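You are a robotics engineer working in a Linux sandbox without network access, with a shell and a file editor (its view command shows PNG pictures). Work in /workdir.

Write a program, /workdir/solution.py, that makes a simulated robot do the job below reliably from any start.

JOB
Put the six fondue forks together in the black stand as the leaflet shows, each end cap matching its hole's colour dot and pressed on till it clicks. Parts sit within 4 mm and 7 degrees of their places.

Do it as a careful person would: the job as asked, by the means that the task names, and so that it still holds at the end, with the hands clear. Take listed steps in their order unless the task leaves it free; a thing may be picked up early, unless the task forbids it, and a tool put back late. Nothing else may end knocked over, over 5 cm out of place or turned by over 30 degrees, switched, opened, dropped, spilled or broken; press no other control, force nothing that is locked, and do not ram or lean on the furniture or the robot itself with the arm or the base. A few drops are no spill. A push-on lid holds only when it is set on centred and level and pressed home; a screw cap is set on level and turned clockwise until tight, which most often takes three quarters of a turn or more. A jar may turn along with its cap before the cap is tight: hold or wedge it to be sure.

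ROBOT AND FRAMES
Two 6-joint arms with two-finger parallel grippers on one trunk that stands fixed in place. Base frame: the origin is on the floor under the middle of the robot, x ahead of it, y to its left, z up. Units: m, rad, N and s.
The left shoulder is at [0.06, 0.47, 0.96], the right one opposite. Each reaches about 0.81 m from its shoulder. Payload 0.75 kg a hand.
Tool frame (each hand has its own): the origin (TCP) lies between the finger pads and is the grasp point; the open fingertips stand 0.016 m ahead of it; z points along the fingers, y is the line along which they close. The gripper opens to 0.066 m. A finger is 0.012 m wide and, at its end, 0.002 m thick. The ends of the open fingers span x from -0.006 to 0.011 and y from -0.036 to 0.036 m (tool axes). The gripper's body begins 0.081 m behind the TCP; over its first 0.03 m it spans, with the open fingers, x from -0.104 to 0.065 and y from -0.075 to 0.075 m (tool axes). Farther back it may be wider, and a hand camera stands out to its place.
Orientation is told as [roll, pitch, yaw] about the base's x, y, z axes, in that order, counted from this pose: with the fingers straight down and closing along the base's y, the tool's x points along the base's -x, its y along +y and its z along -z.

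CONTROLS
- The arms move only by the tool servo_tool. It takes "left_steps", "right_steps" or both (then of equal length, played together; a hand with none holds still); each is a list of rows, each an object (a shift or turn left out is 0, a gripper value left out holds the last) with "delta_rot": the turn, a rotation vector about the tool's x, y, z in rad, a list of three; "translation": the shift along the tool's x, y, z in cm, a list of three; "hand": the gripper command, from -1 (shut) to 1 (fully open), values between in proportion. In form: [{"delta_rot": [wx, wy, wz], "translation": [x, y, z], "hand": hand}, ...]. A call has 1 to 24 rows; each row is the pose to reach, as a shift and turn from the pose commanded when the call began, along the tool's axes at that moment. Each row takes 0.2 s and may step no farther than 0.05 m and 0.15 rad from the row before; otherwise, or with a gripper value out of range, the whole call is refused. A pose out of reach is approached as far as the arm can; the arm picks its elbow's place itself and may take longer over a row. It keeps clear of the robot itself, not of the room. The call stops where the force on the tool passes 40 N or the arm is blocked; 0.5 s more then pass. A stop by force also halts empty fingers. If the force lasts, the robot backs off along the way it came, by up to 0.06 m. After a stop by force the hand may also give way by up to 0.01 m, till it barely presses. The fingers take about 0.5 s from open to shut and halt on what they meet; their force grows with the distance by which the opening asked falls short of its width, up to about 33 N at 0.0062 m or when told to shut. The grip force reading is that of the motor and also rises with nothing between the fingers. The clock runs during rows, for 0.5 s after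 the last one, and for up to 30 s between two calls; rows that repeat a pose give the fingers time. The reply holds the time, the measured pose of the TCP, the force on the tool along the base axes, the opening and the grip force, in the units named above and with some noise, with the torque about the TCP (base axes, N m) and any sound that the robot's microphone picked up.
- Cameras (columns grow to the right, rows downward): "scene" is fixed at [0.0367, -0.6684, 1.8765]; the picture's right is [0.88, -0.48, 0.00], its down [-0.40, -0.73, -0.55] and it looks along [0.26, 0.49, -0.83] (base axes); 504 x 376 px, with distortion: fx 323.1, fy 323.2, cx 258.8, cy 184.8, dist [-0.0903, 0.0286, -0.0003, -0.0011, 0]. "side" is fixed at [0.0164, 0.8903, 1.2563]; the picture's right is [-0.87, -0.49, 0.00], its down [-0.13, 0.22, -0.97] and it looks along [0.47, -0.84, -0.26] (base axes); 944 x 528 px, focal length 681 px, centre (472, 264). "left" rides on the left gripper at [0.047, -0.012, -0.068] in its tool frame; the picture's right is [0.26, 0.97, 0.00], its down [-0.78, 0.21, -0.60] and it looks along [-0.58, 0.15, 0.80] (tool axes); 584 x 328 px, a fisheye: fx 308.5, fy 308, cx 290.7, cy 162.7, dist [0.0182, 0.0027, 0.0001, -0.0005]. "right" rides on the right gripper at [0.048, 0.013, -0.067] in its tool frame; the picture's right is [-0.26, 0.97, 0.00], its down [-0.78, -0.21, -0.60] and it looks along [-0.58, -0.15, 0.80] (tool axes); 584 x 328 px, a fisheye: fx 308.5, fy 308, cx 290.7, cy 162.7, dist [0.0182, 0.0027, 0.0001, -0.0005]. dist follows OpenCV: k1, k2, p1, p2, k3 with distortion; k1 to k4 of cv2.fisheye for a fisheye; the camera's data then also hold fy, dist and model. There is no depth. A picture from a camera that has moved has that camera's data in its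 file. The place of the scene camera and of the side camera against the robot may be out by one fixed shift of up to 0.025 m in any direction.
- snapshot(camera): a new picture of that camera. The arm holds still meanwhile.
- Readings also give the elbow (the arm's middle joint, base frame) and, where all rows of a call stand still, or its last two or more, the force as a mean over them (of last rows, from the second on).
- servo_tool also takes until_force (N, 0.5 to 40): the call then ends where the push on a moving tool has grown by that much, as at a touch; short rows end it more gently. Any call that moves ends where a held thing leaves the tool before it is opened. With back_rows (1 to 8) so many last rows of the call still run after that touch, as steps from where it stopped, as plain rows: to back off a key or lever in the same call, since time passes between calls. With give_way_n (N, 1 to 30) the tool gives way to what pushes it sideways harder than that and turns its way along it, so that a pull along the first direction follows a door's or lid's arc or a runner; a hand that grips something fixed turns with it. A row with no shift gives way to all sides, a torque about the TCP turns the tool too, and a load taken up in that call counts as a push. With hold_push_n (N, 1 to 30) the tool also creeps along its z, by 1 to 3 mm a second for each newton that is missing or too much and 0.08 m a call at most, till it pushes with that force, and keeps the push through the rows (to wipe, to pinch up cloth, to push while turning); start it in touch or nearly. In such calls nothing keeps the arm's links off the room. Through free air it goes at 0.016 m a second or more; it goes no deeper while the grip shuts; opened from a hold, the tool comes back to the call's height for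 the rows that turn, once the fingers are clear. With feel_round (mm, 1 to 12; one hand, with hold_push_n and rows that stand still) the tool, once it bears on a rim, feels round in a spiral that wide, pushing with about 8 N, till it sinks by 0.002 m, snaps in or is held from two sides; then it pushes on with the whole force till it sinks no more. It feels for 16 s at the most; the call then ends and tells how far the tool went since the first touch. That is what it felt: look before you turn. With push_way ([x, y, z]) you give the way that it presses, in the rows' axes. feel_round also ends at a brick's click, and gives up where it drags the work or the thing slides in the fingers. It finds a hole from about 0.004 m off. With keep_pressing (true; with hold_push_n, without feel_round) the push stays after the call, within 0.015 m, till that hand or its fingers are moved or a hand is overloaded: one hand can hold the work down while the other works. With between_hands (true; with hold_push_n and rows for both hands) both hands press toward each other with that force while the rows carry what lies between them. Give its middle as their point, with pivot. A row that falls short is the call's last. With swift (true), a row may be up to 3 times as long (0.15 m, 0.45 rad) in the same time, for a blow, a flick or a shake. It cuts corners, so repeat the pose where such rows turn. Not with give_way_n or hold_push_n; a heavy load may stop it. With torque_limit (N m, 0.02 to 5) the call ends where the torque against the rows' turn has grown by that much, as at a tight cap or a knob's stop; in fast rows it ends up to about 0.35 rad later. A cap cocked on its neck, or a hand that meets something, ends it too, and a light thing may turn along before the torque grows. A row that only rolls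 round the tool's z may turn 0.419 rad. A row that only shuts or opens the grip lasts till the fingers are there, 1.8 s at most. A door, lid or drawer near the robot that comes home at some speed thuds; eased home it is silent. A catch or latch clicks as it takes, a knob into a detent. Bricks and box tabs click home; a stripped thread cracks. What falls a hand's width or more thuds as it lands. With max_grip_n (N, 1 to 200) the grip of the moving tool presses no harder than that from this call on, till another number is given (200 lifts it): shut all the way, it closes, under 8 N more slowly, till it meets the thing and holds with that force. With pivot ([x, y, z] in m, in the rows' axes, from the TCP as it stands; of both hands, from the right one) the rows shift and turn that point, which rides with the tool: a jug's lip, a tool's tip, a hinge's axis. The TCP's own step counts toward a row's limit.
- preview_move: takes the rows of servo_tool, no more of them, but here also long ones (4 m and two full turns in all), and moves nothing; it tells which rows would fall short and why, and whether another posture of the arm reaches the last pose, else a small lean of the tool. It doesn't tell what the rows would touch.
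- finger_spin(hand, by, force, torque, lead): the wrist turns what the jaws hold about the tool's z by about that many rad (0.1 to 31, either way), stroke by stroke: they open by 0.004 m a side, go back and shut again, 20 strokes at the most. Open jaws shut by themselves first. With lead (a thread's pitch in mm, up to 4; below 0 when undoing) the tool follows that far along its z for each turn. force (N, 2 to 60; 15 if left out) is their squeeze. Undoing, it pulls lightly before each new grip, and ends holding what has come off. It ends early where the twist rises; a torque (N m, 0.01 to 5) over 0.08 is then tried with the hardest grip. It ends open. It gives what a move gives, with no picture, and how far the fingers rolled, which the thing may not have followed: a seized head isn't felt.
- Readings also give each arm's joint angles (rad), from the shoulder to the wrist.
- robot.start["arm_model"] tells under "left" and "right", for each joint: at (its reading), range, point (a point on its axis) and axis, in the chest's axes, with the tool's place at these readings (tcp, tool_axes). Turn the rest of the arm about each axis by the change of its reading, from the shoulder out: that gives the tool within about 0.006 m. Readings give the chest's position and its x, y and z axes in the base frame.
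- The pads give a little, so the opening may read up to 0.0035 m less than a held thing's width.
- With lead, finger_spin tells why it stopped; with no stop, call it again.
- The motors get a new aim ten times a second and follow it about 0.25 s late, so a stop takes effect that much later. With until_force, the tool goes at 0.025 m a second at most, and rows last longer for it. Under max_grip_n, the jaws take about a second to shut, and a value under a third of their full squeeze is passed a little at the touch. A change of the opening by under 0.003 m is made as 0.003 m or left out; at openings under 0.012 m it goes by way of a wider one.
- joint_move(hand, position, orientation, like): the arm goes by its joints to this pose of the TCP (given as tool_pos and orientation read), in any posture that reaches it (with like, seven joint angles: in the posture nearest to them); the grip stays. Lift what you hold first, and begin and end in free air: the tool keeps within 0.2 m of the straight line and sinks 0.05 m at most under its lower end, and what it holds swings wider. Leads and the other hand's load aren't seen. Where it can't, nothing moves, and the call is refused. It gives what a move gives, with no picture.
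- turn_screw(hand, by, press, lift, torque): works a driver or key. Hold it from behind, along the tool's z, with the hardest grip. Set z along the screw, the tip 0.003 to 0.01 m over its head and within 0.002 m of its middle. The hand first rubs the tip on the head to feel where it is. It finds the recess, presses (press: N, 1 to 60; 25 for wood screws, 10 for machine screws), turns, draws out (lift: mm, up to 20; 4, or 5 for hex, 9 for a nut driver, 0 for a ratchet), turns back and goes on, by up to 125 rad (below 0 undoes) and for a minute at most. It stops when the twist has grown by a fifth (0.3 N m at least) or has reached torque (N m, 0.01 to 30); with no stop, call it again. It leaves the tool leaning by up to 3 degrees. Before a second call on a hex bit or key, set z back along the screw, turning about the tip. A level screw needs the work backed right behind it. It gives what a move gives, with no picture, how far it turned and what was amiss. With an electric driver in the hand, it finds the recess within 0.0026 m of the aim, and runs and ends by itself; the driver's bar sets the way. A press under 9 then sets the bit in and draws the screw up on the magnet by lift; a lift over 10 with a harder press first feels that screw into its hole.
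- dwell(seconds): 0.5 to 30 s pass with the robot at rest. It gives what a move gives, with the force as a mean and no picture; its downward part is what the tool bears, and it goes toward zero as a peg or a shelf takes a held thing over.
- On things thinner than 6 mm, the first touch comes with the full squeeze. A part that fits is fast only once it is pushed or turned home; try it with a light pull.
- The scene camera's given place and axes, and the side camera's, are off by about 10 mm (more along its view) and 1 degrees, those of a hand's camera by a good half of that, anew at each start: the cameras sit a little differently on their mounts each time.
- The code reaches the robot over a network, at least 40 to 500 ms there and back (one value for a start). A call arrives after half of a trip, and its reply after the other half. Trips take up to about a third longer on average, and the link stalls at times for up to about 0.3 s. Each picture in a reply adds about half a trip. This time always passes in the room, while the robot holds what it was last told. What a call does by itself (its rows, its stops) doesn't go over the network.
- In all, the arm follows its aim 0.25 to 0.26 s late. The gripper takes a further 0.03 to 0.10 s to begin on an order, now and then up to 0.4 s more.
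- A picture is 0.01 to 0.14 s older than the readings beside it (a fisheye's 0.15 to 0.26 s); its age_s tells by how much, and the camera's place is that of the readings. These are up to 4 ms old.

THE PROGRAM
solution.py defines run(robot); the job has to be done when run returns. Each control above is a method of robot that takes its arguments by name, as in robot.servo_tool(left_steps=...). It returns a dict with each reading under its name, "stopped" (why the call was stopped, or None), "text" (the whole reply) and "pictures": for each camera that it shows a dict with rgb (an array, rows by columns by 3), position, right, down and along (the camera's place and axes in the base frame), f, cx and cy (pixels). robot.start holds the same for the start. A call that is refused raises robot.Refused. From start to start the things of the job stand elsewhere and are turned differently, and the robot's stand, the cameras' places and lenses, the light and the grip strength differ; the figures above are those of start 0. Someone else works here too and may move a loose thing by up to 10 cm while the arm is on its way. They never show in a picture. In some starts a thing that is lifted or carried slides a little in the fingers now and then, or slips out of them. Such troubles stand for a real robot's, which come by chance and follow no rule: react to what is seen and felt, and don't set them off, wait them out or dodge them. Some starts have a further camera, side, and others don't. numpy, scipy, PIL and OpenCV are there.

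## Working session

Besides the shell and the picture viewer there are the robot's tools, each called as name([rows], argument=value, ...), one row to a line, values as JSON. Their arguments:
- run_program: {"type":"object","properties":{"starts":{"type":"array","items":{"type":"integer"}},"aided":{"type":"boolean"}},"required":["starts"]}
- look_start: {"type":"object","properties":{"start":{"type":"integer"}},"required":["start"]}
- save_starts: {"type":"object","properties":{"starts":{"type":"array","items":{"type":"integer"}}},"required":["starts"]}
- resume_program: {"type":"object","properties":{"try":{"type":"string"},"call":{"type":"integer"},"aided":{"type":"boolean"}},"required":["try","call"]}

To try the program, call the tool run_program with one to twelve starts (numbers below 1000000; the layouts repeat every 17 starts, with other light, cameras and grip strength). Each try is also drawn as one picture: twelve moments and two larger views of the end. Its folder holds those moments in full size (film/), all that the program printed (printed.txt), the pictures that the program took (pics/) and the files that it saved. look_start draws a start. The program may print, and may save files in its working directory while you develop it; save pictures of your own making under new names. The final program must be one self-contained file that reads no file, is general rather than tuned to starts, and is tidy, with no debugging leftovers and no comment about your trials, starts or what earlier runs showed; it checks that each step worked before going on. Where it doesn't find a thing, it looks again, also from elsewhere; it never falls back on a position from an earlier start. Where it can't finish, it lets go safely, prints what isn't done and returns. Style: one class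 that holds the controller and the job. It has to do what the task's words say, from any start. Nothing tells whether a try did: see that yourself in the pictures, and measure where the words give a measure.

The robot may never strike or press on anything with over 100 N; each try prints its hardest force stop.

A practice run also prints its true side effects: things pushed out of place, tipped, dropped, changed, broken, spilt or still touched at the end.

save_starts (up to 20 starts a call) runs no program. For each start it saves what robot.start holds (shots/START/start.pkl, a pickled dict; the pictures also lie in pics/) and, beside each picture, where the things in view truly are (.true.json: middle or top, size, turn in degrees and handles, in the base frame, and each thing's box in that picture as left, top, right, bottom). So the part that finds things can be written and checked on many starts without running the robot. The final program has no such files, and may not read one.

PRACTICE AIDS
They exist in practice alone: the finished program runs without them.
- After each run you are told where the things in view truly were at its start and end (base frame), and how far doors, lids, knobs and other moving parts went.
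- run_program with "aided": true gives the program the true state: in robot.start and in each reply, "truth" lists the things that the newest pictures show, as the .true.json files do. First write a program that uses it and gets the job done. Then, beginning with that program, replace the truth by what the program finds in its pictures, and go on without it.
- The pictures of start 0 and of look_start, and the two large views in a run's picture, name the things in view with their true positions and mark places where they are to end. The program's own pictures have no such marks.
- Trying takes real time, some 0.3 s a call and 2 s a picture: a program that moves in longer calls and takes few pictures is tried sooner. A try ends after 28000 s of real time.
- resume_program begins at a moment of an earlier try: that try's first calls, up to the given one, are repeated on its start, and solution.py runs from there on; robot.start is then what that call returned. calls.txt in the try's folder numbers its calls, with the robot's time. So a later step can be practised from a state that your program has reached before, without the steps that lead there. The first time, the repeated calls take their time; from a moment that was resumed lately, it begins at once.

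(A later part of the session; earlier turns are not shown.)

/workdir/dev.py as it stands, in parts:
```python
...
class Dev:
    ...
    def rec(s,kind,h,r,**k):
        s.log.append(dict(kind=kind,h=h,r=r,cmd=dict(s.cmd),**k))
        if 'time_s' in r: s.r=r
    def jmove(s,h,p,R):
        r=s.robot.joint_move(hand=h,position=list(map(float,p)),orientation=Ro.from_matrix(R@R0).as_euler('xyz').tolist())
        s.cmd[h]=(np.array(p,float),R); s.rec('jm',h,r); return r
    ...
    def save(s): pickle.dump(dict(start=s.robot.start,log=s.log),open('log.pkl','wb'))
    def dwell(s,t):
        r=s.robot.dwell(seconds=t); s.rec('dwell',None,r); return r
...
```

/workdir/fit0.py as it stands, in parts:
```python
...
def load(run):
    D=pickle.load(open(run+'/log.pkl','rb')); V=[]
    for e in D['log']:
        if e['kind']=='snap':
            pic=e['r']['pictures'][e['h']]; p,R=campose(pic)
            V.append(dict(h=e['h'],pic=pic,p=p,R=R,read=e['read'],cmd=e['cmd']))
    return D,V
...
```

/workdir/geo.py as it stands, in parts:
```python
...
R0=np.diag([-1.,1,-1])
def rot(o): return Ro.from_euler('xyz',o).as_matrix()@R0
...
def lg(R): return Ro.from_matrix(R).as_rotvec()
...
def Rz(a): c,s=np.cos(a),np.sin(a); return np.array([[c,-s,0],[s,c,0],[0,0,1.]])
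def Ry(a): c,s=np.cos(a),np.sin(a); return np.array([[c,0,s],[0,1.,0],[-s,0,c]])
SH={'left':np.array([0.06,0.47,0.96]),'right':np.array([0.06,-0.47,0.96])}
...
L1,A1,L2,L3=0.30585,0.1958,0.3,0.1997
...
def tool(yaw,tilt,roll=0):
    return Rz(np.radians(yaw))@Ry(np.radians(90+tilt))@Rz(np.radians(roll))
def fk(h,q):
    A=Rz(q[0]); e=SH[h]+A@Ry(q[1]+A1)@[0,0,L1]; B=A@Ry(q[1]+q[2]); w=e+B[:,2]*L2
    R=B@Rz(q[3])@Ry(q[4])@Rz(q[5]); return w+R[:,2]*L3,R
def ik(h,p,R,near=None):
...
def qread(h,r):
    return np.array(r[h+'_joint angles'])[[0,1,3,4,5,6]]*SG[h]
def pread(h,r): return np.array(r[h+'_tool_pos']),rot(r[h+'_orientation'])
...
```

```bash
cd /workdir; cat > t8.py <<'E'
from geo import *
np.set_printoptions(precision=1,suppress=True,linewidth=190)
h='right'; D=pickle.load(open('runs/006_start1/log.pkl','rb')); E=[e for e in D['log'] if e['kind']=='jp'][:84]
Q=np.array([ik(h,*pread(h,e['r'])) for e in E]); f=np.array([5,10,9,3,2.5,6])*1e-3
def test(name,C):
    C=np.array(C); q=C[0]-f*np.array([1,1,-1,-1,1,1]); out=[]
    for c in C: q=np.clip(q,c-f,c+f); out.append(q)
    r=(np.array(out)-Q)*1000; print(name,r.std(0),r.mean(0)); return r
eul=lambda R:Ro.from_matrix(R@R0).as_euler('xyz')
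test('exact',[e['qc'] for e in E])
for a in(3,4):
  for b in (2,3):
    test(f'abs {a} {b}',[ik(h,e['cmd'][h][0].round(a),rot(eul(e['cmd'][h][1]).round(b))) for e in E])
    test(f'absq {a} {b}',[ik(h,e['cmd'][h][0].round(a),Ro.from_quat(Ro.from_matrix(e['cmd'][h][1]).as_quat().round(b)).as_matrix()) for e in E])
for i in range(20,62): print(i,(qread(h,E[i]['r'])-qread(h,E[0]['r']))*1000,((Q[i]-Q[0])*1000).round(),(E[i]['cmd'][h][0]*1000).round(2).tolist(),(eul(E[i]['cmd'][h][1])*1000))
E
python3 t8.py; sed -n 1,14p runs/006_start1/calls.txt | cut -c1-300
```

```text
exact [ 1.1 11.5 17.6  4.   8.8  5.5] [ -3.7 -37.6  25.6  -1.4 -21.8   0.4]
abs 3 2 [ 1.5 12.2 19.5  5.6 10.7  3.1] [ -2.  -32.3  16.6   0.1 -18.7   1.1]
absq 3 2 [ 1.6 20.4 41.5  9.2 28.2 12.6] [ -1.8 -26.3   5.9  -2.7 -11.1  -0.1]
abs 3 3 [ 1.2 12.4 19.   4.1 10.5  5.4] [ -2.7 -36.5  22.5  -3.4 -22.    2.7]
absq 3 3 [ 1.3 12.2 18.8  4.1 10.4  4.9] [ -2.5 -36.4  21.9  -3.5 -21.7   3. ]
abs 4 2 [ 1.3 11.3 18.   6.2 10.3  3.6] [ -2.6 -33.1  17.1   0.3 -18.5   0.6]
absq 4 2 [ 1.5 19.8 40.8  8.7 27.8 11.6] [ -2.4 -26.9   6.1  -2.2 -10.9  -0.3]
abs 4 3 [ 1.1 11.5 17.4  3.9  9.2  5.3] [ -3.4 -37.4  25.4  -2.1 -21.8   0.9]
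absq 4 3 [ 1.2 11.6 17.8  3.7  9.8  4.4] [ -3.4 -36.7  23.3  -3.3 -20.9   1.8]
20 [11.  7. -9.  3. -8.  4.] [10.  6. -6.  2. -9.  6.] [546.97, -143.43, 1328.25] [   -2.9 -1218.9   363.8]
21 [11.  7. -9.  3. -8.  4.] [10.  6. -6.  2. -9.  6.] [547.26, -143.2, 1327.67] [   -3.8 -1218.    364.6]
22 [ 11.   7.  -7.   1. -12.   4.] [  9.   5.  -4.   4. -13.   4.] [547.54, -142.96, 1327.09] [   -4.7 -1217.    365.5]
23 [ 11.   7.  -7.   1. -12.   4.] [  9.   5.  -4.   4. -13.   4.] [547.82, -142.73, 1326.5] [   -5.7 -1216.1   366.4]
24 [ 11.   7.   5.   0. -10.   5.] [  8.   7.   4.   5. -10.   4.] [548.1, -142.49, 1325.92] [   -6.6 -1215.1   367.3]
25 [ 11.   9.   2.   0. -10.   7.] [ 9. 10.  1.  2. -9.  6.] [548.38, -142.26, 1325.33] [   -7.5 -1214.2   368.1]
26 [ 11.   9.   2.   0. -10.   7.] [ 9. 10.  1.  2. -9.  6.] [548.66, -142.02, 1324.75] [   -8.5 -1213.2   369. ]
27 [ 11.  12.  -2.   0. -10.   7.] [  9.  11.   1.   2. -11.   6.] [548.94, -141.79, 1324.16] [   -9.4 -1212.3   369.9]
28 [ 11.  12.  -2.   0. -10.   7.] [  9.  11.   1.   2. -11.   6.] [549.22, -141.56, 1323.58] [  -10.3 -1211.3   370.7]
29 [ 11.  14.  -2.   0. -10.   7.] [  9.  11.   4.   1. -13.   8.] [549.5, -141.32, 1322.99] [  -11.2 -1210.4   371.6]
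30 [ 11.  14.  -2.   0. -10.   7.] [  9.  11.   4.   1. -13.   8.] [549.42, -141.39, 1323.41] [  -10.3 -1211.3   370.7]
31 [ 11.  14.  -2.   0. -10.   7.] [  9.  11.   4.   1. -13.   8.] [549.33, -141.46, 1323.82] [   -9.4 -1212.3   369.9]
32 [ 11.  19. -12.   1.  -7.   7.] [ 9. 16. -8.  4. -9.  6.] [549.25, -141.53, 1324.24] [   -8.5 -1213.2   369. ]
33 [ 11.  19. -12.   1.  -7.   7.] [ 9. 16. -8.  4. -9.  6.] [549.17, -141.6, 1324.66] [   -7.5 -1214.2   368.1]
34 [ 11.  19. -18.   1.  -1.   7.] [ 9. 15. -8.  4. -7.  7.] [549.08, -141.67, 1325.08] [   -6.6 -1215.1   367.3]
35 [ 11.  19. -18.   1.  -1.   7.] [ 9. 15. -8.  4. -7.  7.] [549.0, -141.74, 1325.49] [   -5.7 -1216.1   366.4]
36 [ 11.  28. -37.   5.   7.   2.] [  9.  27. -35.   6.   7.   2.] [548.91, -141.81, 1325.91] [   -4.7 -1217.    365.5]
37 [ 11.  28. -39.   5.   7.   2.] [  9.  27. -35.   6.   7.   2.] [548.83, -141.88, 1326.33] [   -3.8 -1218.    364.6]
38 [ 11.  28. -39.   5.   7.   2.] [  9.  27. -35.   6.   7.   2.] [548.74, -141.96, 1326.74] [   -2.9 -1218.9   363.8]
39 [ 11.  32. -28.  -4.  -7.   0.] [ 10.  31. -28.  -3.  -6.   1.] [548.66, -142.03, 1327.16] [   -1.9 -1219.8   362.9]
40 [ 11.  32. -28.  -4.  -7.   0.] [ 10.  32. -29.  -4.  -5.   1.] [548.57, -142.1, 1327.58] [   -1.  -1220.8   362. ]
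41 [ 11.  30. -28.  -4.  -1.   2.] [ 10.  26. -20.  -6.  -7.   5.] [548.48, -142.17, 1327.99] [   -0.  -1221.7   361.1]
42 [ 11.  30. -28.  -4.  -1.   2.] [ 10.  26. -20.  -6.  -7.   5.] [548.52, -142.09, 1328.17] [    0.3 -1222.7   361.1]
43 [ 11.  30. -28.  -4.  -1.   2.] [ 10.  26. -20.  -6.  -7.   5.] [548.56, -142.01, 1328.35] [    0.6 -1223.6   361.1]
44 [ 11.  30. -28.  -4.  -1.   2.] [ 10.  26. -20.  -6.  -7.   5.] [548.6, -141.93, 1328.53] [    0.9 -1224.6   361.1]
45 [ 11.  32. -47.  -6.   6.   2.] [  9.  27. -38.  -2.   2.   2.] [548.64, -141.85, 1328.71] [    1.2 -1225.5   361.1]
46 [ 11.  32. -47.  -6.   6.   2.] [  9.  27. -38.  -2.   2.   2.] [548.68, -141.78, 1328.89] [    1.5 -1226.5   361.1]
47 [ 11.  33. -47.  -4.  -3.   2.] [  9.  33. -48.  -1.  -3.   0.] [548.72, -141.7, 1329.07] [    1.8 -1227.4   361.1]
48 [ 11.  33. -40.  -4.  -8.   2.] [ 10.  32. -38.  -3.  -9.   2.] [548.76, -141.62, 1329.25] [    2.1 -1228.4   361. ]
49 [ 11.  33. -40.  -4.  -8.   2.] [ 10.  32. -38.  -3.  -9.   2.] [548.79, -141.54, 1329.43] [    2.4 -1229.4   361. ]
50 [ 11.  32. -44.  -4.  -1.   2.] [  9.  30. -39.  -1.  -5.   2.] [548.83, -141.46, 1329.61] [    2.8 -1230.3   361. ]
51 [ 11.  35. -54.  -2.   2.   2.] [ 10.  33. -51.  -0.   0.   3.] [548.87, -141.38, 1329.79] [    3.1 -1231.3   361. ]
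52 [ 11.  35. -54.  -2.   2.   2.] [ 10.  33. -51.  -0.   0.   3.] [548.91, -141.3, 1329.97] [    3.4 -1232.2   361. ]
53 [ 11.  35. -54.  -2.   2.   2.] [ 10.  33. -51.  -0.   0.   3.] [548.94, -141.22, 1330.14] [    3.7 -1233.2   361. ]
54 [ 12.  44. -67.  -2.   6.   2.] [ 11.  41. -60.  -1.   2.   4.] [549.79, -140.51, 1328.38] [    0.7 -1230.3   363.8]
55 [ 12.  47. -60.  -2.  -3.   2.] [ 10.  42. -50.   0.  -9.   3.] [550.64, -139.8, 1326.62] [   -2.2 -1227.5   366.5]
56 [ 12.  46. -46.   3. -10.   2.] [ 11.  42. -38.   4. -15.   4.] [551.48, -139.1, 1324.86] [   -5.  -1224.7   369.2]
57 [ 12.  46. -49.   3.  -5.   2.] [ 11.  45. -45.   4.  -6.   3.] [552.32, -138.4, 1323.09] [   -7.9 -1221.8   371.9]
58 [ 12.  49. -47.   0.  -7.   2.] [ 10.  47. -46.   2.  -7.   2.] [553.15, -137.7, 1321.31] [  -10.6 -1219.    374.5]
59 [ 12.  51. -49.  -4. -12.   2.] [ 10.  47. -43.  -2. -15.   2.] [553.98, -137.01, 1319.54] [  -13.4 -1216.1   377. ]
60 [ 12.  63. -68.   1.   6.   0.] [ 10.  60. -62.   3.   1.   1.] [554.81, -136.32, 1317.76] [  -16.  -1213.3   379.6]
61 [ 12.  67. -60.   3.  -3.   0.] [ 11.  65. -57.   3.  -4.   1.] [555.63, -135.63, 1315.98] [  -18.7 -1210.4   382. ]
1 1.4 s joint_move
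2 5.5 s servo_tool
3 6.5 s servo_tool
4 7.5 s servo_tool
5 8.5 s servo_tool
6 9.5 s servo_tool
7 10.5 s servo_tool
8 11.4 s servo_tool
9 12.4 s servo_tool
10 13.4 s servo_tool
11 14.4 s servo_tool
12 15.4 s servo_tool
13 16.3 s servo_tool
14 17.3 s servo_tool
```

```bash
cd /workdir; cat > t8.py <<'E'
from geo import *
np.set_printoptions(precision=1,suppress=True,linewidth=190)
h='right'; D=pickle.load(open('runs/006_start1/log.pkl','rb')); E=[e for e in D['log'] if e['kind']=='jp'][:84]
Q=np.array([qread(h,e['r']) for e in E]); f=np.array([5,10,9,3,2.5,6])*1e-3
P=np.array([e['cmd'][h][0] for e in E]); Rs=np.array([e['cmd'][h][1] for e in E])
def ikv(p,R):
    w=p-R[...,2]*L3-SH[h]; d=np.minimum(np.linalg.norm(w,axis=-1),.605); q0=np.arctan2(w[...,1],w[...,0]); b=np.arccos((d*d-L1*L1-L2*L2)/(2*L1*L2))
    a=np.arctan2(np.hypot(w[...,0],w[...,1]),w[...,2])-np.arctan2(L2*np.sin(b),L1+L2*np.cos(b)); t=a+b
    X=np.stack([np.cos(q0)*np.cos(t),np.sin(q0)*np.cos(t),-np.sin(t)],-1); Z=np.stack([np.cos(q0)*np.sin(t),np.sin(q0)*np.sin(t),np.cos(t)],-1); Y=np.cross(Z,X)
    M=np.stack([X,Y,Z],-2)@R
    return np.stack([q0,a-A1,b+A1,np.arctan2(M[...,1,2],M[...,0,2]),np.arccos(M[...,2,2]),np.arctan2(M[...,2,1],-M[...,2,0])],-1)
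def test(C):
    q=C[:,0]-f*np.array([1,1,-1,-1,1,1]); out=[]
    for i in range(C.shape[1]): q=np.clip(q,C[:,i]-f,C[:,i]+f); out.append(q)
    return ((np.stack(out,1)-Q)*1000).std(1)
rng=np.random.default_rng(0); N=6000
eu=Ro.from_matrix(Rs@R0).as_euler('xyz'); rvv=Ro.from_matrix(Rs).as_rotvec()
for name in ('eul','rv','none'):
  for sp,so in ((1e-3,1e-2),(1e-4,1e-2),(1e-3,1e-3),(2e-3,1e-3)):
    p=((P+rng.uniform(-1,1,(N,1,3))*1e-3)/sp).round()*sp
    if name=='none':
        if so>2e-3: continue
        R=np.broadcast_to(Rs,(N,84,3,3))
    else:
        if so<2e-3: continue
        o=(((eu if name=='eul' else rvv)+rng.uniform(-.5,.5,(N,1,3))*so)/so).round()*so
        R=(Ro.from_euler('xyz',o.reshape(-1,3)).as_matrix()@R0 if name=='eul' else Ro.from_rotvec(o.reshape(-1,3)).as_matrix()).reshape(N,84,3,3)
    s=test(ikv(p,R)); i=s.sum(1).argmin(); print(name,sp,so,s[i])
# raw residual in task space
for i in range(0,84,2):
    p,R=pread(h,E[i]['r']); print(i,(R.T@(p-P[i]))*1000,lg(Rs[i].T@R)*1000,1000*(np.linalg.norm(p-R[:,2]*L3-SH[h])-np.linalg.norm(P[i]-Rs[i][:,2]*L3-SH[h])).round(4),np.array(E[i]['r'][h+'_mean force']))
E
python3 t8.py
```

```text
eul 0.001 0.01 [ 1.6  8.5 15.1  3.9  9.   3.5]
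eul 0.0001 0.01 [ 0.7 10.8 16.2  3.9  9.9  3.1]
rv 0.001 0.01 [ 0.6  8.5 13.1  3.7  8.   2.1]
rv 0.0001 0.01 [ 0.9  8.8 13.8  3.4  8.   3.1]
none 0.001 0.001 [ 0.8 10.4 15.2  3.4  8.1  4.1]
none 0.002 0.001 [ 1.   8.6 12.7  3.   8.1  3.2]
0 [10.4  1.5  7.9] [  5.   34.6 -10.9] -0.1 [-5.8 -5.2 -6.4]
2 [10.4  1.5  7.9] [  5.   34.6 -10.9] -0.1 [-5.8 -5.  -6.2]
4 [10.4  1.5  7.9] [  5.   34.6 -10.9] -0.1 [-5.8 -5.2 -6.2]Traceback (most recent call last):
  File "/workdir/t8.py", line 31, in <module>
    p,R=pread(h,E[i]['r']); print(i,(R.T@(p-P[i]))*1000,lg(Rs[i].T@R)*1000,1000*(np.linalg.norm(p-R[:,2]*L3-SH[h])-np.linalg.norm(P[i]-Rs[i][:,2]*L3-SH[h])).round(4),np.array(E[i]['r'][h+'_mean force']))
                                                                                                                                                                               ~~~~~~~~~^^^^^^^^^^^^^^^^^
KeyError: 'right_mean force'
```

```bash
cd /workdir; cat > solution.py <<'E'
import sys; sys.path.insert(0,'/workdir')
from dev import *
np.set_printoptions(precision=1,suppress=True,linewidth=190)
def run(robot):
    h='right'; d=Dev(robot); d.jmove(h,[.4,-.47,1.2],tool(0,60))
    def go(n,t=(0,0,0),w=(0,0,0),show=True):
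        r0=d.r; p0,Ra=pread(h,r0); q0=qread(h,r0)
        for i in range(n):
            r=robot.servo_tool(right_steps=[{'translation':list(t),'delta_rot':list(w)}]*3); d.rec('x',h,r); p,R=pread(h,r)
            if show: print(i+1,Ra.T@(p-p0)*1000,lg(Ra.T@R)*1000,(qread(h,r)-q0)*1000)
    go(3,t=(0,0,1),show=False); print('z .25mm'); go(24,t=(0,0,.025))
    go(2,w=(0,.04,0),show=False); print('wy 1 mrad'); go(24,w=(0,.001,0))
    go(2,t=(0,1,0),show=False); print('y .4mm'); go(16,t=(0,.04,0))
    print(robot.preview_move(right_steps=[{'translation':[0,0,.033]}])['text'])
    p=np.array([.4,-.47,1.2]); R=tool(0,60); d.jmove(h,p-R[:,2]*.03,R); d.jmove(h,p,R); d.dwell(1); p0,Ra=pread(h,d.r); q0=qread(h,d.r); print('jm',(p0-p)*1000)
    for i in range(12):
        p=p+R[:,2]*.0005; r=d.jmove(h,p,R); a,B=pread(h,r); print(i+1,Ra.T@(a-p0)*1000,lg(Ra.T@B)*1000,(qread(h,r)-q0)*1000,r['time_s'])
    d.save()
E
```

```text
(no output)
```

run_program(starts=[1])

```text
start 1: the program ran to its end; ended at 98 s after 88 calls; force stops 0; side effects: none; picture: runs/007_start1/film.png
truly, at the start (base frame, m): fork stand middle [0.485, 0.093, 0.97], turned -97.0 degrees; fork stem middle [0.449, -0.153, 1.023], turned -114.0 degrees; fork handle middle [0.366, 0.203, 0.953], turned -91.0 degrees; fork stem middle [0.487, -0.169, 1.023], turned -114.0 degrees; fork handle middle [0.365, 0.161, 0.953], turned -91.0 degrees; fork stem middle [0.433, -0.189, 1.023], turned -114.0 degrees; fork handle middle [0.364, 0.119, 0.953], turned -91.0 degrees; fork stem middle [0.471, -0.206, 1.023], turned -114.0 degrees; fork handle middle [0.363, 0.077, 0.953], turned -91.0 degrees; fork stem middle [0.417, -0.226, 1.023], turned -114.0 degrees; fork handle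 middle [0.362, 0.035, 0.953], turned -91.0 degrees; fork stem middle [0.455, -0.243, 1.023], turned -114.0 degrees; fork handle middle [0.361, -0.007, 0.953], turned -91.0 degrees; end cap middle [0.317, 0.078, 0.92], turned -91.0 degrees; end cap middle [0.315, -0.006, 0.92], turned -91.0 degrees; end cap middle [0.319, 0.254, 0.908], turned 29.0 degrees
truly, at the end (base frame, m): fork stand middle [0.485, 0.093, 0.97], turned -97.0 degrees; fork stem middle [0.449, -0.153, 1.023], turned -114.0 degrees; fork handle middle [0.366, 0.203, 0.953], turned -91.0 degrees; fork stem middle [0.487, -0.169, 1.023], turned -114.0 degrees; fork handle middle [0.365, 0.161, 0.953], turned -91.0 degrees; fork stem middle [0.433, -0.189, 1.023], turned -114.0 degrees; fork handle middle [0.364, 0.119, 0.953], turned -91.0 degrees; fork stem middle [0.471, -0.206, 1.023], turned -114.0 degrees; fork handle middle [0.363, 0.077, 0.953], turned -91.0 degrees; fork stem middle [0.417, -0.226, 1.023], turned -114.0 degrees; fork handle middle [0.362, 0.035, 0.953], turned -91.0 degrees; fork stem middle [0.455, -0.243, 1.023], turned -114.0 degrees; fork handle middle [0.361, -0.007, 0.953], turned -91.0 degrees; end cap middle [0.317, 0.078, 0.92], turned -91.0 degrees; end cap middle [0.315, -0.006, 0.92], turned -91.0 degrees; end cap middle [0.319, 0.254, 0.908], turned 29.0 degrees
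 16. -0.] [ 0.  5. -9.  0. 16.  0.]
14 [1.  0.1 0.7] [-2. 16. -0.] [ 0.  5. -9.  0. 16.  0.]
15 [1.  0.1 0.7] [-2. 16. -0.] [ 0.  5. -9.  0. 16.  0.]
16 [0.9 0.2 1.5] [-2. 17. -0.] [ 0.  8. -9.  0. 16.  0.]
17 [-0.1  0.2  1. ] [-4. 21. -0.] [  0.  14. -16.   2.  21.   0.]
18 [-0.2  0.4  0.4] [-3.2 21.   1.8] [  0.  14. -19.   2.  23.   0.]
19 [-0.2  0.4  0.4] [-3.2 21.   1.8] [  0.  14. -19.   2.  23.   0.]
20 [-0.2  0.5  0.4] [-4.2 21.   1.8] [  0.  14. -19.   3.  25.   0.]
21 [-0.3  0.5  0.5] [-4.2 21.   1.8] [  0.  14. -19.   3.  25.   0.]
22 [-0.3  0.6  0.5] [-4.2 21.   1.8] [  0.  14. -19.   3.  25.   0.]
23 [-0.3  0.1  0.6] [-4. 30.  0.] [  0.  19. -28.   2.  35.   0.]
24 [-0.3  0.1  0.6] [-4. 30.  0.] [  0.  19. -28.   2.  35.   0.]
y .4mm
1 [0. 0. 0.] [0. 0. 0.] [0. 0. 0. 0. 0. 0.]
2 [0. 0. 0.] [0. 0. 0.] [0. 0. 0. 0. 0. 0.]
3 [-0.1 -0.   0. ] [0. 0. 0.] [0. 0. 0. 0. 0. 0.]
4 [-0.3  1.1 -0.1] [0.4 0.  0.9] [ 3.  0.  0. -1.  0.  4.]
5 [-0.3  1.1 -0.1] [0.4 0.  0.9] [ 3.  0.  0. -1.  0.  4.]
6 [-0.3  1.1 -0.1] [0.4 0.  0.9] [ 3.  0.  0. -1.  0.  4.]
7 [-0.3  1.1 -0.1] [0.4 0.  0.9] [ 3.  0.  0. -1.  0.  4.]
8 [-0.3  1.1 -0.1] [0.4 0.  0.9] [ 3.  0.  0. -1.  0.  4.]
9 [-0.1  2.1  0.1] [0.4 0.  0.9] [ 7.  0.  0. -3.  0.  7.]
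10 [-0.6  2.8  0.2] [ 0.4 -4.   0.9] [10.  0. -2. -5. -3. 11.]
11 [-0.6  2.8  0.2] [ 0.4 -4.   0.9] [10.  0. -2. -5. -3. 11.]
12 [-0.6  3.7  0. ] [-0. -4.  0.] [12.  0.  0. -5. -3. 13.]
13 [-0.7  4.3  0.2] [-0. -4.  0.] [14.  0.  0. -7. -3. 14.]
14 [-0.7  4.8  0.2] [-0. -4.  0.] [17.  0. -2. -7. -3. 16.]
15 [-0.6  5.4  0.1] [-0. -4.  0.] [19.  0. -2. -8. -3. 18.]
16 [-0.7  5.4  0.4] [ 0. -2.  0.] [19.  2. -2. -8. -1. 18.]
every row is in reach
jm [ 0.   1.2 -2.5]
1 [0. 0. 0.] [0. 0. 0.] [0. 0. 0. 0. 0. 0.] 89.8
2 [-0.1 -0.   0.4] [0. 0. 0.] [ 0.  0.  1.  0. -2.  0.] 90.6
3 [-0.2  0.1  0.5] [-0. -2. -0.] [ 0.  0.  1.  0. -2.  0.] 91.4
4 [ 0.3 -0.2  1.9] [0. 0. 0.] [ 0.  0.  7.  0. -7.  0.] 92.2
5 [ 0.2 -0.2  2. ] [0. 0. 0.] [ 0.  0.  7.  0. -7.  0.] 93.0
6 [ 0.1 -0.2  2.1] [-0. -1. -0.] [ 0.  0.  7.  0. -7.  0.] 93.7
7 [ 0.1 -0.1  3.6] [0. 0. 0.] [  0.   0.  12.   0. -12.   0.] 94.5
8 [ 0.1 -0.1  3.7] [0. 0. 0.] [  0.   0.  12.   0. -12.   0.] 95.3
9 [ 0.1 -0.1  4.1] [0. 0. 0.] [  0.   0.  12.   0. -12.   0.] 96.1
10 [-0.  -0.1  4.8] [-1.   0.  -1.7] [ -2.   2.  12.   0. -14.   0.] 96.8
11 [-0.  -0.   5.4] [-1.   0.  -1.7] [ -2.   3.  14.   0. -16.   0.] 97.6
12 [ 0.2 -0.   5.7] [-1.   0.  -1.7] [ -2.   3.  15.   0. -17.   0.] 98.4
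```

```bash
cd /workdir; cat runs/007_start1/printed.txt
```

```text
z .25mm
1 [0. 0. 0.] [0. 0. 0.] [0. 0. 0. 0. 0. 0.]
2 [-0.4  0.   1.1] [0. 0. 0.] [ 0.  2.  0.  0. -4.  0.]
3 [-0.4  0.   1.1] [0. 0. 0.] [ 0.  2.  0.  0. -4.  0.]
4 [-0.4  0.   1.1] [0. 0. 0.] [ 0.  2.  0.  0. -4.  0.]
5 [0.1 0.1 2.2] [0. 2. 0.] [ 0.  2.  5.  0. -7.  0.]
6 [0.1 0.1 2.8] [0. 2. 0.] [ 0.  4.  5.  0. -7.  0.]
7 [0.4 0.1 2.7] [0. 3. 0.] [ 0.  4.  5.  0. -7.  0.]
8 [0.3 0.1 2.7] [0. 3. 0.] [ 0.  4.  5.  0. -7.  0.]
9 [0.3 0.1 2.7] [0. 3. 0.] [ 0.  4.  5.  0. -7.  0.]
10 [0.3 0.1 2.7] [0. 3. 0.] [ 0.  4.  5.  0. -7.  0.]
11 [0.3 0.1 2.7] [0. 3. 0.] [ 0.  4.  5.  0. -7.  0.]
12 [0.3 0.1 2.7] [0. 3. 0.] [ 0.  4.  5.  0. -7.  0.]
13 [-0.2 -0.1  3.2] [0. 0. 0.] [  0.   4.   5.   0. -11.   0.]
14 [-0.2 -0.1  3.2] [0. 0. 0.] [  0.   4.   5.   0. -11.   0.]
15 [-0.2 -0.1  3.3] [0. 0. 0.] [  0.   4.   5.   0. -11.   0.]
16 [-0.2 -0.1  3.3] [0. 0. 0.] [  0.   4.   5.   0. -11.   0.]
17 [0.5 0.2 4.7] [0. 2. 0.] [  0.   4.  10.   0. -14.   0.]
18 [0.5 0.2 4.7] [0. 2. 0.] [  0.   4.  10.   0. -14.   0.]
19 [0.5 0.2 4.7] [0. 2. 0.] [  0.   4.  10.   0. -14.   0.]
20 [0.5 0.2 4.7] [0. 2. 0.] [  0.   4.  10.   0. -14.   0.]
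21 [0.1 0.2 4.7] [0. 0. 0.] [  0.   4.  10.   0. -16.   0.]
22 [0.1 0.2 4.7] [0. 0. 0.] [  0.   4.  10.   0. -16.   0.]
23 [0.1 0.2 4.7] [0. 0. 0.] [  0.   4.  10.   0. -16.   0.]
24 [0.1 0.2 4.7] [0. 0. 0.] [  0.   4.  10.   0. -16.   0.]
wy 1 mrad
1 [0. 0. 0.] [0. 0. 0.] [0. 0. 0. 0. 0. 0.]
2 [ 0.   0.2 -0. ] [-2.  0. -0.] [0. 0. 0. 0. 0. 0.]
3 [ 0.   0.2 -0. ] [-2.  0. -0.] [0. 0. 0. 0. 0. 0.]
4 [ 0.   0.2 -0. ] [-2.  0. -0.] [0. 0. 0. 0. 0. 0.]
5 [0.2 0.2 0.5] [-2. 12. -0.] [ 0.  5. -9.  0. 11.  0.]
6 [0.2 0.2 0.5] [-2. 12. -0.] [ 0.  5. -9.  0. 11.  0.]
7 [0.2 0.2 0.5] [-2. 12. -0.] [ 0.  5. -9.  0. 11.  0.]
8 [0.2 0.2 0.5] [-2. 12. -0.] [ 0.  5. -9.  0. 11.  0.]
9 [0.2 0.2 0.5] [-2. 12. -0.] [ 0.  5. -9.  0. 11.  0.]
10 [0.2 0.2 0.5] [-2. 12. -0.] [ 0.  5. -9.  0. 11.  0.]
11 [0.2 0.2 0.5] [-2. 12. -0.] [ 0.  5. -9.  0. 11.  0.]
12 [1.  0.1 0.7] [-2. 16. -0.] [ 0.  5. -9.  0. 14.  0.]
13 [1.  0.1 0.7] [-2. 16. -0.] [ 0.  5. -9.  0. 16.  0.]
14 [1.  0.1 0.7] [-2. 16. -0.] [ 0.  5. -9.  0. 16.  0.]
15 [1.  0.1 0.7] [-2. 16. -0.] [ 0.  5. -9.  0. 16.  0.]
16 [0.9 0.2 1.5] [-2. 17. -0.] [ 0.  8. -9.  0. 16.  0.]
17 [-0.1  0.2  1. ] [-4. 21. -0.] [  0.  14. -16.   2.  21.   0.]
18 [-0.2  0.4  0.4] [-3.2 21.   1.8] [  0.  14. -19.   2.  23.   0.]
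19 [-0.2  0.4  0.4] [-3.2 21.   1.8] [  0.  14. -19.   2.  23.   0.]
20 [-0.2  0.5  0.4] [-4.2 21.   1.8] [  0.  14. -19.   3.  25.   0.]
21 [-0.3  0.5  0.5] [-4.2 21.   1.8] [  0.  14. -19.   3.  25.   0.]
22 [-0.3  0.6  0.5] [-4.2 21.   1.8] [  0.  14. -19.   3.  25.   0.]
23 [-0.3  0.1  0.6] [-4. 30.  0.] [  0.  19. -28.   2.  35.   0.]
24 [-0.3  0.1  0.6] [-4. 30.  0.] [  0.  19. -28.   2.  35.   0.]
y .4mm
1 [0. 0. 0.] [0. 0. 0.] [0. 0. 0. 0. 0. 0.]
2 [0. 0. 0.] [0. 0. 0.] [0. 0. 0. 0. 0. 0.]
3 [-0.1 -0.   0. ] [0. 0. 0.] [0. 0. 0. 0. 0. 0.]
4 [-0.3  1.1 -0.1] [0.4 0.  0.9] [ 3.  0.  0. -1.  0.  4.]
5 [-0.3  1.1 -0.1] [0.4 0.  0.9] [ 3.  0.  0. -1.  0.  4.]
6 [-0.3  1.1 -0.1] [0.4 0.  0.9] [ 3.  0.  0. -1.  0.  4.]
7 [-0.3  1.1 -0.1] [0.4 0.  0.9] [ 3.  0.  0. -1.  0.  4.]
8 [-0.3  1.1 -0.1] [0.4 0.  0.9] [ 3.  0.  0. -1.  0.  4.]
9 [-0.1  2.1  0.1] [0.4 0.  0.9] [ 7.  0.  0. -3.  0.  7.]
10 [-0.6  2.8  0.2] [ 0.4 -4.   0.9] [10.  0. -2. -5. -3. 11.]
11 [-0.6  2.8  0.2] [ 0.4 -4.   0.9] [10.  0. -2. -5. -3. 11.]
12 [-0.6  3.7  0. ] [-0. -4.  0.] [12.  0.  0. -5. -3. 13.]
13 [-0.7  4.3  0.2] [-0. -4.  0.] [14.  0.  0. -7. -3. 14.]
14 [-0.7  4.8  0.2] [-0. -4.  0.] [17.  0. -2. -7. -3. 16.]
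15 [-0.6  5.4  0.1] [-0. -4.  0.] [19.  0. -2. -8. -3. 18.]
16 [-0.7  5.4  0.4] [ 0. -2.  0.] [19.  2. -2. -8. -1. 18.]
every row is in reach
jm [ 0.   1.2 -2.5]
1 [0. 0. 0.] [0. 0. 0.] [0. 0. 0. 0. 0. 0.] 89.8
2 [-0.1 -0.   0.4] [0. 0. 0.] [ 0.  0.  1.  0. -2.  0.] 90.6
3 [-0.2  0.1  0.5] [-0. -2. -0.] [ 0.  0.  1.  0. -2.  0.] 91.4
4 [ 0.3 -0.2  1.9] [0. 0. 0.] [ 0.  0.  7.  0. -7.  0.] 92.2
5 [ 0.2 -0.2  2. ] [0. 0. 0.] [ 0.  0.  7.  0. -7.  0.] 93.0
6 [ 0.1 -0.2  2.1] [-0. -1. -0.] [ 0.  0.  7.  0. -7.  0.] 93.7
7 [ 0.1 -0.1  3.6] [0. 0. 0.] [  0.   0.  12.   0. -12.   0.] 94.5
8 [ 0.1 -0.1  3.7] [0. 0. 0.] [  0.   0.  12.   0. -12.   0.] 95.3
9 [ 0.1 -0.1  4.1] [0. 0. 0.] [  0.   0.  12.   0. -12.   0.] 96.1
10 [-0.  -0.1  4.8] [-1.   0.  -1.7] [ -2.   2.  12.   0. -14.   0.] 96.8
11 [-0.  -0.   5.4] [-1.   0.  -1.7] [ -2.   3.  14.   0. -16.   0.] 97.6
12 [ 0.2 -0.   5.7] [-1.   0.  -1.7] [ -2.   3.  15.   0. -17.   0.] 98.4
```

```bash
cd /workdir; cat > t8.py <<'E'
from geo import *
np.set_printoptions(precision=1,suppress=True,linewidth=190)
def jac(h,q):
    A=Rz(q[0]); e=SH[h]+A@Ry(q[1]+A1)@[0,0,L1]; B=A@Ry(q[1]+q[2]); w=e+B[:,2]*L2; C=B@Rz(q[3]); R=C@Ry(q[4])@Rz(q[5]); p=w+R[:,2]*L3
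    ax=[A[:,2],A[:,1],A[:,1],B[:,2],C[:,1],R[:,2]]; o=[SH[h],SH[h],e,w,w,w]
    return np.array([np.r_[np.cross(a,p-b),a] for a,b in zip(ax,o)]).T
h='right'; D=pickle.load(open('runs/006_start1/log.pkl','rb')); E=[e for e in D['log'] if e['kind']=='jp'][:84]
for i in range(5,84,3):
    e=E[i]; p,R=pread(h,e['r']); P,Rc=e['cmd'][h]; q=qread(h,e['r'])
    print(i,((e['qc']-q)*1000).round(),(p-P)*1000,lg(Rc.T@R)*1000,1000*(np.linalg.norm(p-R[:,2]*L3-SH[h])-np.linalg.norm(P-Rc[:,2]*L3-SH[h])).round(4),jac(h,q).T@np.r_[e['r'][h+'_wrist_force'],e['r'][h+'_torque']])
for e in [e for e in D['log'] if e['kind']=='jp'][93:101]:
    q=qread(h,e['r']); print(((e['qc']-q)*1000).round(),e['r'][h+'_wrist_force'],(jac(h,q).T@np.r_[e['r'][h+'_wrist_force'],e['r'][h+'_torque']]).round(2).tolist())
E
python3 t8.py
```

```text
5 [  0. -12.  -4.  -4. -20.   8.] [  2.8   2.5 -12.6] [  5.   34.6 -10.9] -0.1 [-0.8  1.4  2.3 -0.   2.1 -0. ]
8 [  3. -17.   1.  -2. -12.   4.] [  5.3   2.4 -12.3] [ 5.4 26.6 -7.4] -0.0 [ 0.1 -0.9 -0.9 -0.1 -0.5 -0. ]
11 [  4. -17.  -0.  -2. -12.   4.] [  5.6   1.5 -12.3] [ 7.2 27.7 -6.7] 0.0 [-0.4  0.3  0.6 -0.1  0.6 -0. ]
14 [  2. -17.  -0.   3. -13.   4.] [  5.3   1.7 -12.1] [ 8.8 27.6 -9.7] 0.1 [-0.9  0.   1.  -0.2  1.3 -0.1]
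17 [  1. -16.   1.  -7. -17.   4.] [  4.2   2.8 -12.7] [ 2.7 31.7 -3.4] 0.1 [-0.1  1.4  2.1  0.1  1.8  0. ]
20 [  1. -16.   5.  -7. -12.   4.] [  3.8   2.7 -10. ] [ 2.2 22.9 -1.6] 0.2 [ 0.2 -0.4 -0.5 -0.  -0.4 -0.1]
23 [  1. -13.   3.  -5.  -8.   4.] [ 3.5  2.3 -8.6] [ 0.2 19.  -2.5] 0.1 [-0.4 -1.5 -1.3 -0.3 -0.7 -0. ]
26 [  1. -12.  -6.  -4. -10.   1.] [  4.    2.4 -11.9] [ 3.1 28.2 -3.3] -0.2 [-0.7  1.1  2.   0.   1.8  0. ]
29 [  1. -14.  -2.  -4. -10.   1.] [  3.9   2.4 -11.4] [ 2.7 25.3 -2.4] -0.3 [-0.4  1.1  2.   0.1  1.9  0. ]
32 [  1. -19.   5.  -5. -13.   1.] [  4.7   2.8 -11.6] [ 1.7 26.2 -1.4] 0.2 [-0.7  0.9  2.  -0.1  2.1 -0. ]
35 [  1. -19.   8.  -5. -19.   1.] [  4.4   2.4 -12.2] [ 2.8 29.1 -0.4] 0.0 [0.  1.  2.  0.2 1.9 0.1]
38 [  1. -28.  26.  -9. -27.   6.] [  4.8   3.2 -11.9] [ 3.1 31.9 -1.4] 1.2 [-0.5  0.3  1.  -0.1  1.2  0. ]
41 [  1. -30.  12.  -0. -19.   6.] [  7.6   3.8 -16.4] [ 10.9  32.5 -10.6] 0.3 [-1.   1.5  1.8 -0.1  1.4 -0. ]
44 [  1. -30.  12.  -0. -22.   6.] [  7.5   3.5 -16.9] [ 11.8  35.4 -10.6] 0.3 [ 0.1  1.2  1.5  0.2  1.2 -0. ]
47 [  1. -33.  31.  -0. -23.   6.] [  6.5   3.1 -10.7] [ 7.9 23.4 -5.8] 1.7 [ 0.7 -0.5 -1.   0.  -1.  -0.1]
50 [  1. -32.  28.  -0. -28.   6.] [  6.3   2.8 -12.4] [ 8.8 29.3 -5.8] 1.2 [-0.4  1.   1.7  0.   1.7  0. ]
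53 [  1. -35.  38.  -2. -34.   6.] [  5.7   2.5 -11. ] [ 9.  29.2 -1.8] 1.8 [-0.6  1.4  2.   0.   1.9  0.1]
56 [  0. -37.  30.  -7. -22.   6.] [  6.7   5.8 -14.4] [ 1.8 28.6 -3.7] 1.2 [0.  0.7 0.8 0.1 0.6 0.1]
59 [  0. -33.  33.  -0. -20.   6.] [ 5.7  3.5 -9.7] [ 5.5 19.  -4.7] 1.4 [ 0.2 -0.6 -0.8  0.1 -0.6  0. ]
62 [  0. -40.  28.  -7. -22.   8.] [  7.3   6.1 -16.2] [ 1.4 32.4 -7.1] 1.3 [-0.2  0.  -0.1 -0.  -0.2 -0. ]
65 [  0. -60.  57.  -8. -39.  16.] [  9.7   7.6 -20.7] [  6.1  43.2 -12.4] 2.5 [ 0.6 -0.5 -1.6  0.  -1.8 -0. ]
68 [  0. -66.  63.  -9. -43.  17.] [ 10.5   8.  -21. ] [  6.1  45.2 -12.5] 3.4 [ 0.1 -0.9 -2.1 -0.1 -2.1 -0. ]
71 [  0. -63.  57. -11. -39.  19.] [ 10.4   8.5 -21. ] [  4.4  45.2 -14. ] 3.6 [ 0.8  0.1 -1.6  0.1 -2.  -0. ]
74 [  0. -56.  46.  -9. -35.  17.] [  9.4   7.9 -20.7] [  3.4  45.2 -14. ] 2.9 [ 0.9 -0.7 -2.1  0.  -2.2 -0.1]
77 [  0. -55.  38.  -9. -31.  15.] [  9.9   8.  -22.4] [  6.1  45.2 -12.5] 2.3 [ 0.9 -0.9 -2.3 -0.  -2.1 -0. ]
80 [  0. -57.  44. -11. -33.  16.] [ 10.2   8.5 -21.3] [  6.1  45.2 -12.5] 3.6 [ 0.5 -0.7 -2.2 -0.1 -2.1 -0. ]
83 [  0. -58.  51. -12. -36.  20.] [  9.7   8.3 -19.3] [  4.2  43.2 -13.1] 4.1000000000000005 [ 0.1 -0.9 -2.2 -0.2 -1.9 -0. ]
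[ -2.  -5.   4. -11.  -5.  13.] [0.8, 0.4, 1.1] [0.21, -0.43, -0.6, -0.12, -0.15, -0.04]
[ -5.  12.   4. -12. -12.  16.] [-6.2, 3.1, 12.9] [0.9, -4.78, -2.1, -0.29, 0.29, -0.03]
[ -7.  28.   5. -10. -19.  18.] [-14.2, 3.6, 20.7] [0.71, -7.44, -1.83, -0.36, 1.24, -0.13]
[ -9.  46.   6.  -6. -25.  16.] [-22.4, 4.2, 30.5] [0.47, -10.97, -2.23, -0.47, 2.18, -0.13]
[-16.  63.  14. -24. -41.  42.] [-3.3, 0.7, 5.2] [0.04, -1.99, -0.65, -0.09, 0.34, 0.05]
[-14.  79.  22. -48. -42.  63.] [-4.9, 0.6, 9.3] [-0.04, -3.5, -1.37, -0.27, 0.55, -0.01]
[-16.  94.  24. -53. -48.  75.] [-11.3, 3.0, 18.6] [0.63, -6.9, -2.22, -0.44, 1.02, -0.1]
[-17. 112.  23. -48. -47.  74.] [-19.6, 5.3, 27.0] [1.17, -9.97, -2.24, -0.49, 1.65, -0.17]
```

```bash
cd /workdir; cat > t8.py <<'E'
from geo import *
np.set_printoptions(precision=2,suppress=True,linewidth=190)
def jac(h,q):
    A=Rz(q[0]); e=SH[h]+A@Ry(q[1]+A1)@[0,0,L1]; B=A@Ry(q[1]+q[2]); w=e+B[:,2]*L2; C=B@Rz(q[3]); R=C@Ry(q[4])@Rz(q[5]); p=w+R[:,2]*L3
    ax=[A[:,2],A[:,1],A[:,1],B[:,2],C[:,1],R[:,2]]; o=[SH[h],SH[h],e,w,w,w]
    return np.array([np.r_[np.cross(a,p-b),a] for a,b in zip(ax,o)]).T
h='right'; D=pickle.load(open('runs/007_start1/log.pkl','rb')); E=[e for e in D['log'] if e['kind']=='x']
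q0=qread(h,E[2]['r'])
for i,e in enumerate(E):
    r=e['r']; q=qread(h,r); F=np.array(r.get(h+'_mean force',[np.nan]*3))
    if i<54: print(i-2,((q-q0)*1000).round()[[1,2,4]],F,(jac(h,q).T@np.r_[F,r[h+'_torque']])[[1,2,4]])
E
python3 t8.py
```

```text
-2 [-16. -47.  61.] [ 0.14 -0.3   1.93] [-0.54 -0.66 -0.12]
-1 [-10. -21.  29.] [0.45 0.12 2.96] [-0.85 -1.1  -0.29]
0 [0. 0. 0.] [0.26 0.13 2.11] [-0.62 -0.77 -0.18]
1 [0. 0. 0.] [ 0.71 -0.13  2.12] [-0.49 -0.78 -0.22]
2 [ 2.  0. -4.] [ 0.31 -0.37  2.44] [-0.79 -0.96 -0.28]
3 [ 2.  0. -4.] [ 0.55 -0.02  2.29] [-0.65 -0.89 -0.27]
4 [ 2.  0. -4.] [ 0.63 -0.1   2.22] [-0.62 -0.88 -0.29]
5 [ 2.  5. -7.] [0.57 0.28 2.42] [-0.69 -0.94 -0.29]
6 [ 4.  5. -7.] [-0.13 -0.61  1.39] [-0.48 -0.49 -0.07]
7 [ 4.  5. -7.] [-0.49 -0.56  1.48] [-0.54 -0.44  0.03]
8 [ 4.  5. -7.] [ 1.05 -0.04  2.45] [-0.58 -0.98 -0.35]
9 [ 4.  5. -7.] [0.74 0.01 2.04] [-0.52 -0.81 -0.28]
10 [ 4.  5. -7.] [0.71 0.07 1.87] [-0.45 -0.72 -0.24]
11 [ 4.  5. -7.] [0.91 0.02 2.11] [-0.5  -0.84 -0.3 ]
12 [ 4.  5. -7.] [0.64 0.27 2.09] [-0.56 -0.82 -0.27]
13 [  4.   5. -11.] [ 0.67 -0.31  2.59] [-0.68 -0.97 -0.27]
14 [  4.   5. -11.] [ 0.44 -0.1   2.54] [-0.75 -0.97 -0.27]
15 [  4.   5. -11.] [ 0.31 -0.2   2.28] [-0.65 -0.81 -0.18]
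16 [  4.   5. -11.] [ 0.39 -0.56  2.5 ] [-0.76 -0.96 -0.26]
17 [  4.  10. -14.] [ 0.59 -0.12  2.36] [-0.66 -0.91 -0.27]
18 [  4.  10. -14.] [0.42 0.24 2.55] [-0.75 -0.96 -0.25]
19 [  4.  10. -14.] [0.75 0.01 2.26] [-0.57 -0.87 -0.27]
20 [  4.  10. -14.] [0.91 0.42 2.58] [-0.64 -1.   -0.32]
21 [  4.  10. -16.] [ 0.49 -0.33  2.32] [-0.65 -0.87 -0.23]
22 [  4.  10. -16.] [ 0.5  -0.67  2.63] [-0.72 -0.96 -0.24]
23 [  4.  10. -16.] [ 0.24 -0.22  2.86] [-0.89 -1.05 -0.24]
24 [  4.  10. -16.] [ 0.15 -0.58  1.79] [-0.51 -0.61 -0.1 ]
25 [ 31. -12.  36.] [-3.73 -0.46 -3.42] [0.41 1.63 0.92]
26 [ 58. -49.  83.] [-3.4  -0.38 -3.78] [0.6  1.7  0.87]
27 [ 58. -49.  83.] [-3.48 -0.53 -3.87] [0.61 1.73 0.88]
28 [ 58. -49.  83.] [-3.08 -0.02 -3.13] [0.51 1.5  0.84]
29 [ 58. -49.  83.] [-3.05  0.37 -3.02] [0.46 1.44 0.8 ]
30 [ 58. -49.  83.] [-2.89  0.36 -2.67] [0.35 1.27 0.72]
31 [ 63. -58.  94.] [-3.13 -0.16 -3.13] [0.44 1.44 0.78]
32 [ 63. -58.  94.] [-3.44  0.18 -3.09] [0.4  1.5  0.88]
33 [ 63. -58.  94.] [-3.09  0.16 -3.24] [0.52 1.51 0.82]
34 [ 63. -58.  94.] [-3.01 -0.06 -3.1 ] [0.51 1.47 0.81]
35 [ 63. -58.  94.] [-3.28 -0.2  -2.9 ] [0.34 1.38 0.8 ]
36 [ 63. -58.  94.] [-3.32 -0.14 -3.01] [0.39 1.44 0.84]
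37 [ 63. -58.  94.] [-3.01 -0.5  -2.79] [0.39 1.34 0.77]
38 [ 63. -58.  97.] [-2.23 -0.24 -2.1 ] [0.25 0.96 0.53]
39 [ 63. -58.  99.] [-3.34  0.18 -3.41] [0.48 1.54 0.82]
40 [ 63. -58.  99.] [-3.62  0.2  -3.25] [0.33 1.48 0.83]
41 [ 63. -58.  99.] [-3.91  0.24 -3.53] [0.38 1.63 0.92]
42 [ 66. -58.  99.] [-3.23  0.33 -3.65] [0.66 1.69 0.89]
43 [ 72. -65. 104.] [-3.53  0.14 -3.93] [0.62 1.74 0.89]
44 [ 72. -68. 106.] [-3.62  0.13 -3.54] [0.44 1.59 0.85]
45 [ 72. -68. 106.] [-3.8   0.48 -3.88] [0.54 1.74 0.92]
46 [ 72. -68. 108.] [-1.95  0.53 -2.02] [0.32 0.93 0.51]
47 [ 72. -68. 108.] [-2.03  0.45 -1.83] [0.24 0.88 0.52]
48 [ 72. -68. 108.] [-2.26  0.64 -2.59] [0.46 1.18 0.61]
49 [ 77. -77. 118.] [-3.23 -0.38 -3.26] [0.59 1.61 0.93]
50 [ 77. -77. 118.] [-3.03 -0.31 -3.1 ] [0.57 1.53 0.88]
51 [ 77. -77. 118.] [-2.61 -0.46 -2.69] [0.5  1.32 0.76]
```

```bash
cd /workdir; cat > solution.py <<'E'
import sys; sys.path.insert(0,'/workdir')
from dev import *
np.set_printoptions(precision=1,suppress=True,linewidth=190)
def run(robot):
    h='right'; d=Dev(robot); out=[]
    def jm(q):
        p,R=fk(h,q); r=robot.joint_move(hand=h,position=p.tolist(),orientation=Ro.from_matrix(R@R0).as_euler('xyz').tolist(),like=np.insert(q,2,0).tolist()); d.rec('j',h,r,qc=q.copy()); return r
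    p=np.array([.4,-.47,1.2]); R=tool(0,60); jm(ik(h,p,R@Ry(-.08))); r=jm(ik(h,p,R)); r=d.dwell(.5); p0,Ra=pread(h,r)
    for i in range(16):
        r=jm(ik(h,p,R@Ry(.001*(i+1)))); out.append(lg(Ra.T@pread(h,r)[1])[1]*1000)
    print(np.array(out))
    q0=ik(h,[.4,-.4,1.33],tool(20,40)); q=ik(h,[0.55,-0.15,1.33],tool(20,20)); jm(q0); r=jm(q); print(r['time_s'],(q-qread(h,r))*1000); r=d.dwell(1); print((q-qread(h,r))*1000)
    for j,s,n in ((0,.002,6),(1,.003,6),(2,-.002,6),(4,-.002,6),(1,-.004,8)):
        for i in range(n):
            q[j]+=s; r=jm(q); print(j,((q-qread(h,r))*1000).round(),(pread(h,r)[0]-fk(h,q)[0])*1000)
    d.save()
E
```

```text
(no output)
```

run_program(starts=[1])

```text
start 1: the program crashed; ended at 17 s after 21 calls; force stops 0; side effects: none; picture: runs/008_start1/film.png
truly, at the start (base frame, m): fork stand middle [0.485, 0.093, 0.97], turned -97.0 degrees; fork stem middle [0.449, -0.153, 1.023], turned -114.0 degrees; fork handle middle [0.366, 0.203, 0.953], turned -91.0 degrees; fork stem middle [0.487, -0.169, 1.023], turned -114.0 degrees; fork handle middle [0.365, 0.161, 0.953], turned -91.0 degrees; fork stem middle [0.433, -0.189, 1.023], turned -114.0 degrees; fork handle middle [0.364, 0.119, 0.953], turned -91.0 degrees; fork stem middle [0.471, -0.206, 1.023], turned -114.0 degrees; fork handle middle [0.363, 0.077, 0.953], turned -91.0 degrees; fork stem middle [0.417, -0.226, 1.023], turned -114.0 degrees; fork handle middle [0.362, 0.035, 0.953], turned -91.0 degrees; fork stem middle [0.455, -0.243, 1.023], turned -114.0 degrees; fork handle middle [0.361, -0.007, 0.953], turned -91.0 degrees; end cap middle [0.317, 0.078, 0.92], turned -91.0 degrees; end cap middle [0.315, -0.006, 0.92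], turned -91.0 degrees; end cap middle [0.319, 0.254, 0.908], turned 29.0 degrees
truly, at the end (base frame, m): fork stand middle [0.485, 0.093, 0.97], turned -97.0 degrees; fork stem middle [0.449, -0.153, 1.023], turned -114.0 degrees; fork handle middle [0.366, 0.203, 0.953], turned -91.0 degrees; fork stem middle [0.487, -0.169, 1.023], turned -114.0 degrees; fork handle middle [0.365, 0.161, 0.953], turned -91.0 degrees; fork stem middle [0.433, -0.189, 1.023], turned -114.0 degrees; fork handle middle [0.364, 0.119, 0.953], turned -91.0 degrees; fork stem middle [0.471, -0.206, 1.023], turned -114.0 degrees; fork handle middle [0.363, 0.077, 0.953], turned -91.0 degrees; fork stem middle [0.417, -0.226, 1.023], turned -114.0 degrees; fork handle middle [0.362, 0.035, 0.953], turned -91.0 degrees; fork stem middle [0.455, -0.243, 1.023], turned -114.0 degrees; fork handle middle [0.361, -0.007, 0.953], turned -91.0 degrees; end cap middle [0.317, 0.078, 0.92], turned -91.0 degrees; end cap middle [0.315, -0.006, 0.92], turned -91.0 degrees; end cap middle [0.319, 0.254, 0.908], turned 29.0 degrees
[ 0.  0.  0.  0.  0.  4.  4.  7.  7.  7.  7. 11. 11. 11. 12. 12.]
Traceback (most recent call last):
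  File "solution.py", line 12, in run
    q0=ik(h,[.4,-.4,1.33],tool(20,40)); q=ik(h,[0.55,-0.15,1.33],tool(20,20)); jm(q0); r=jm(q); print(r['time_s'],(q-qread(h,r))*1000); r=d.dwell(1); print((q-qread(h,r))*1000)
                                                                                         ~~^^^
  File "solution.py", line 7, in jm
    p,R=fk(h,q); r=robot.joint_move(hand=h,position=p.tolist(),orientation=Ro.from_matrix(R@R0).as_euler('xyz').tolist(),like=np.insert(q,2,0).tolist()); d.rec('j',h,r,qc=q.copy()); return r
                   ~~~~~~~~~~~~~~~~^^^^^^^^^^^^^^^^^^^^^^^^^^^^^^^^^^^^^^^^^^^^^^^^^^^^^^^^^^^^^^^^^^^^^^^^^^^^^^^^^^^^^^^^^^^^^^^^^^^^^^^^^^^^^^^^^^^^^
Refused: it found no way there; nothing moved
```

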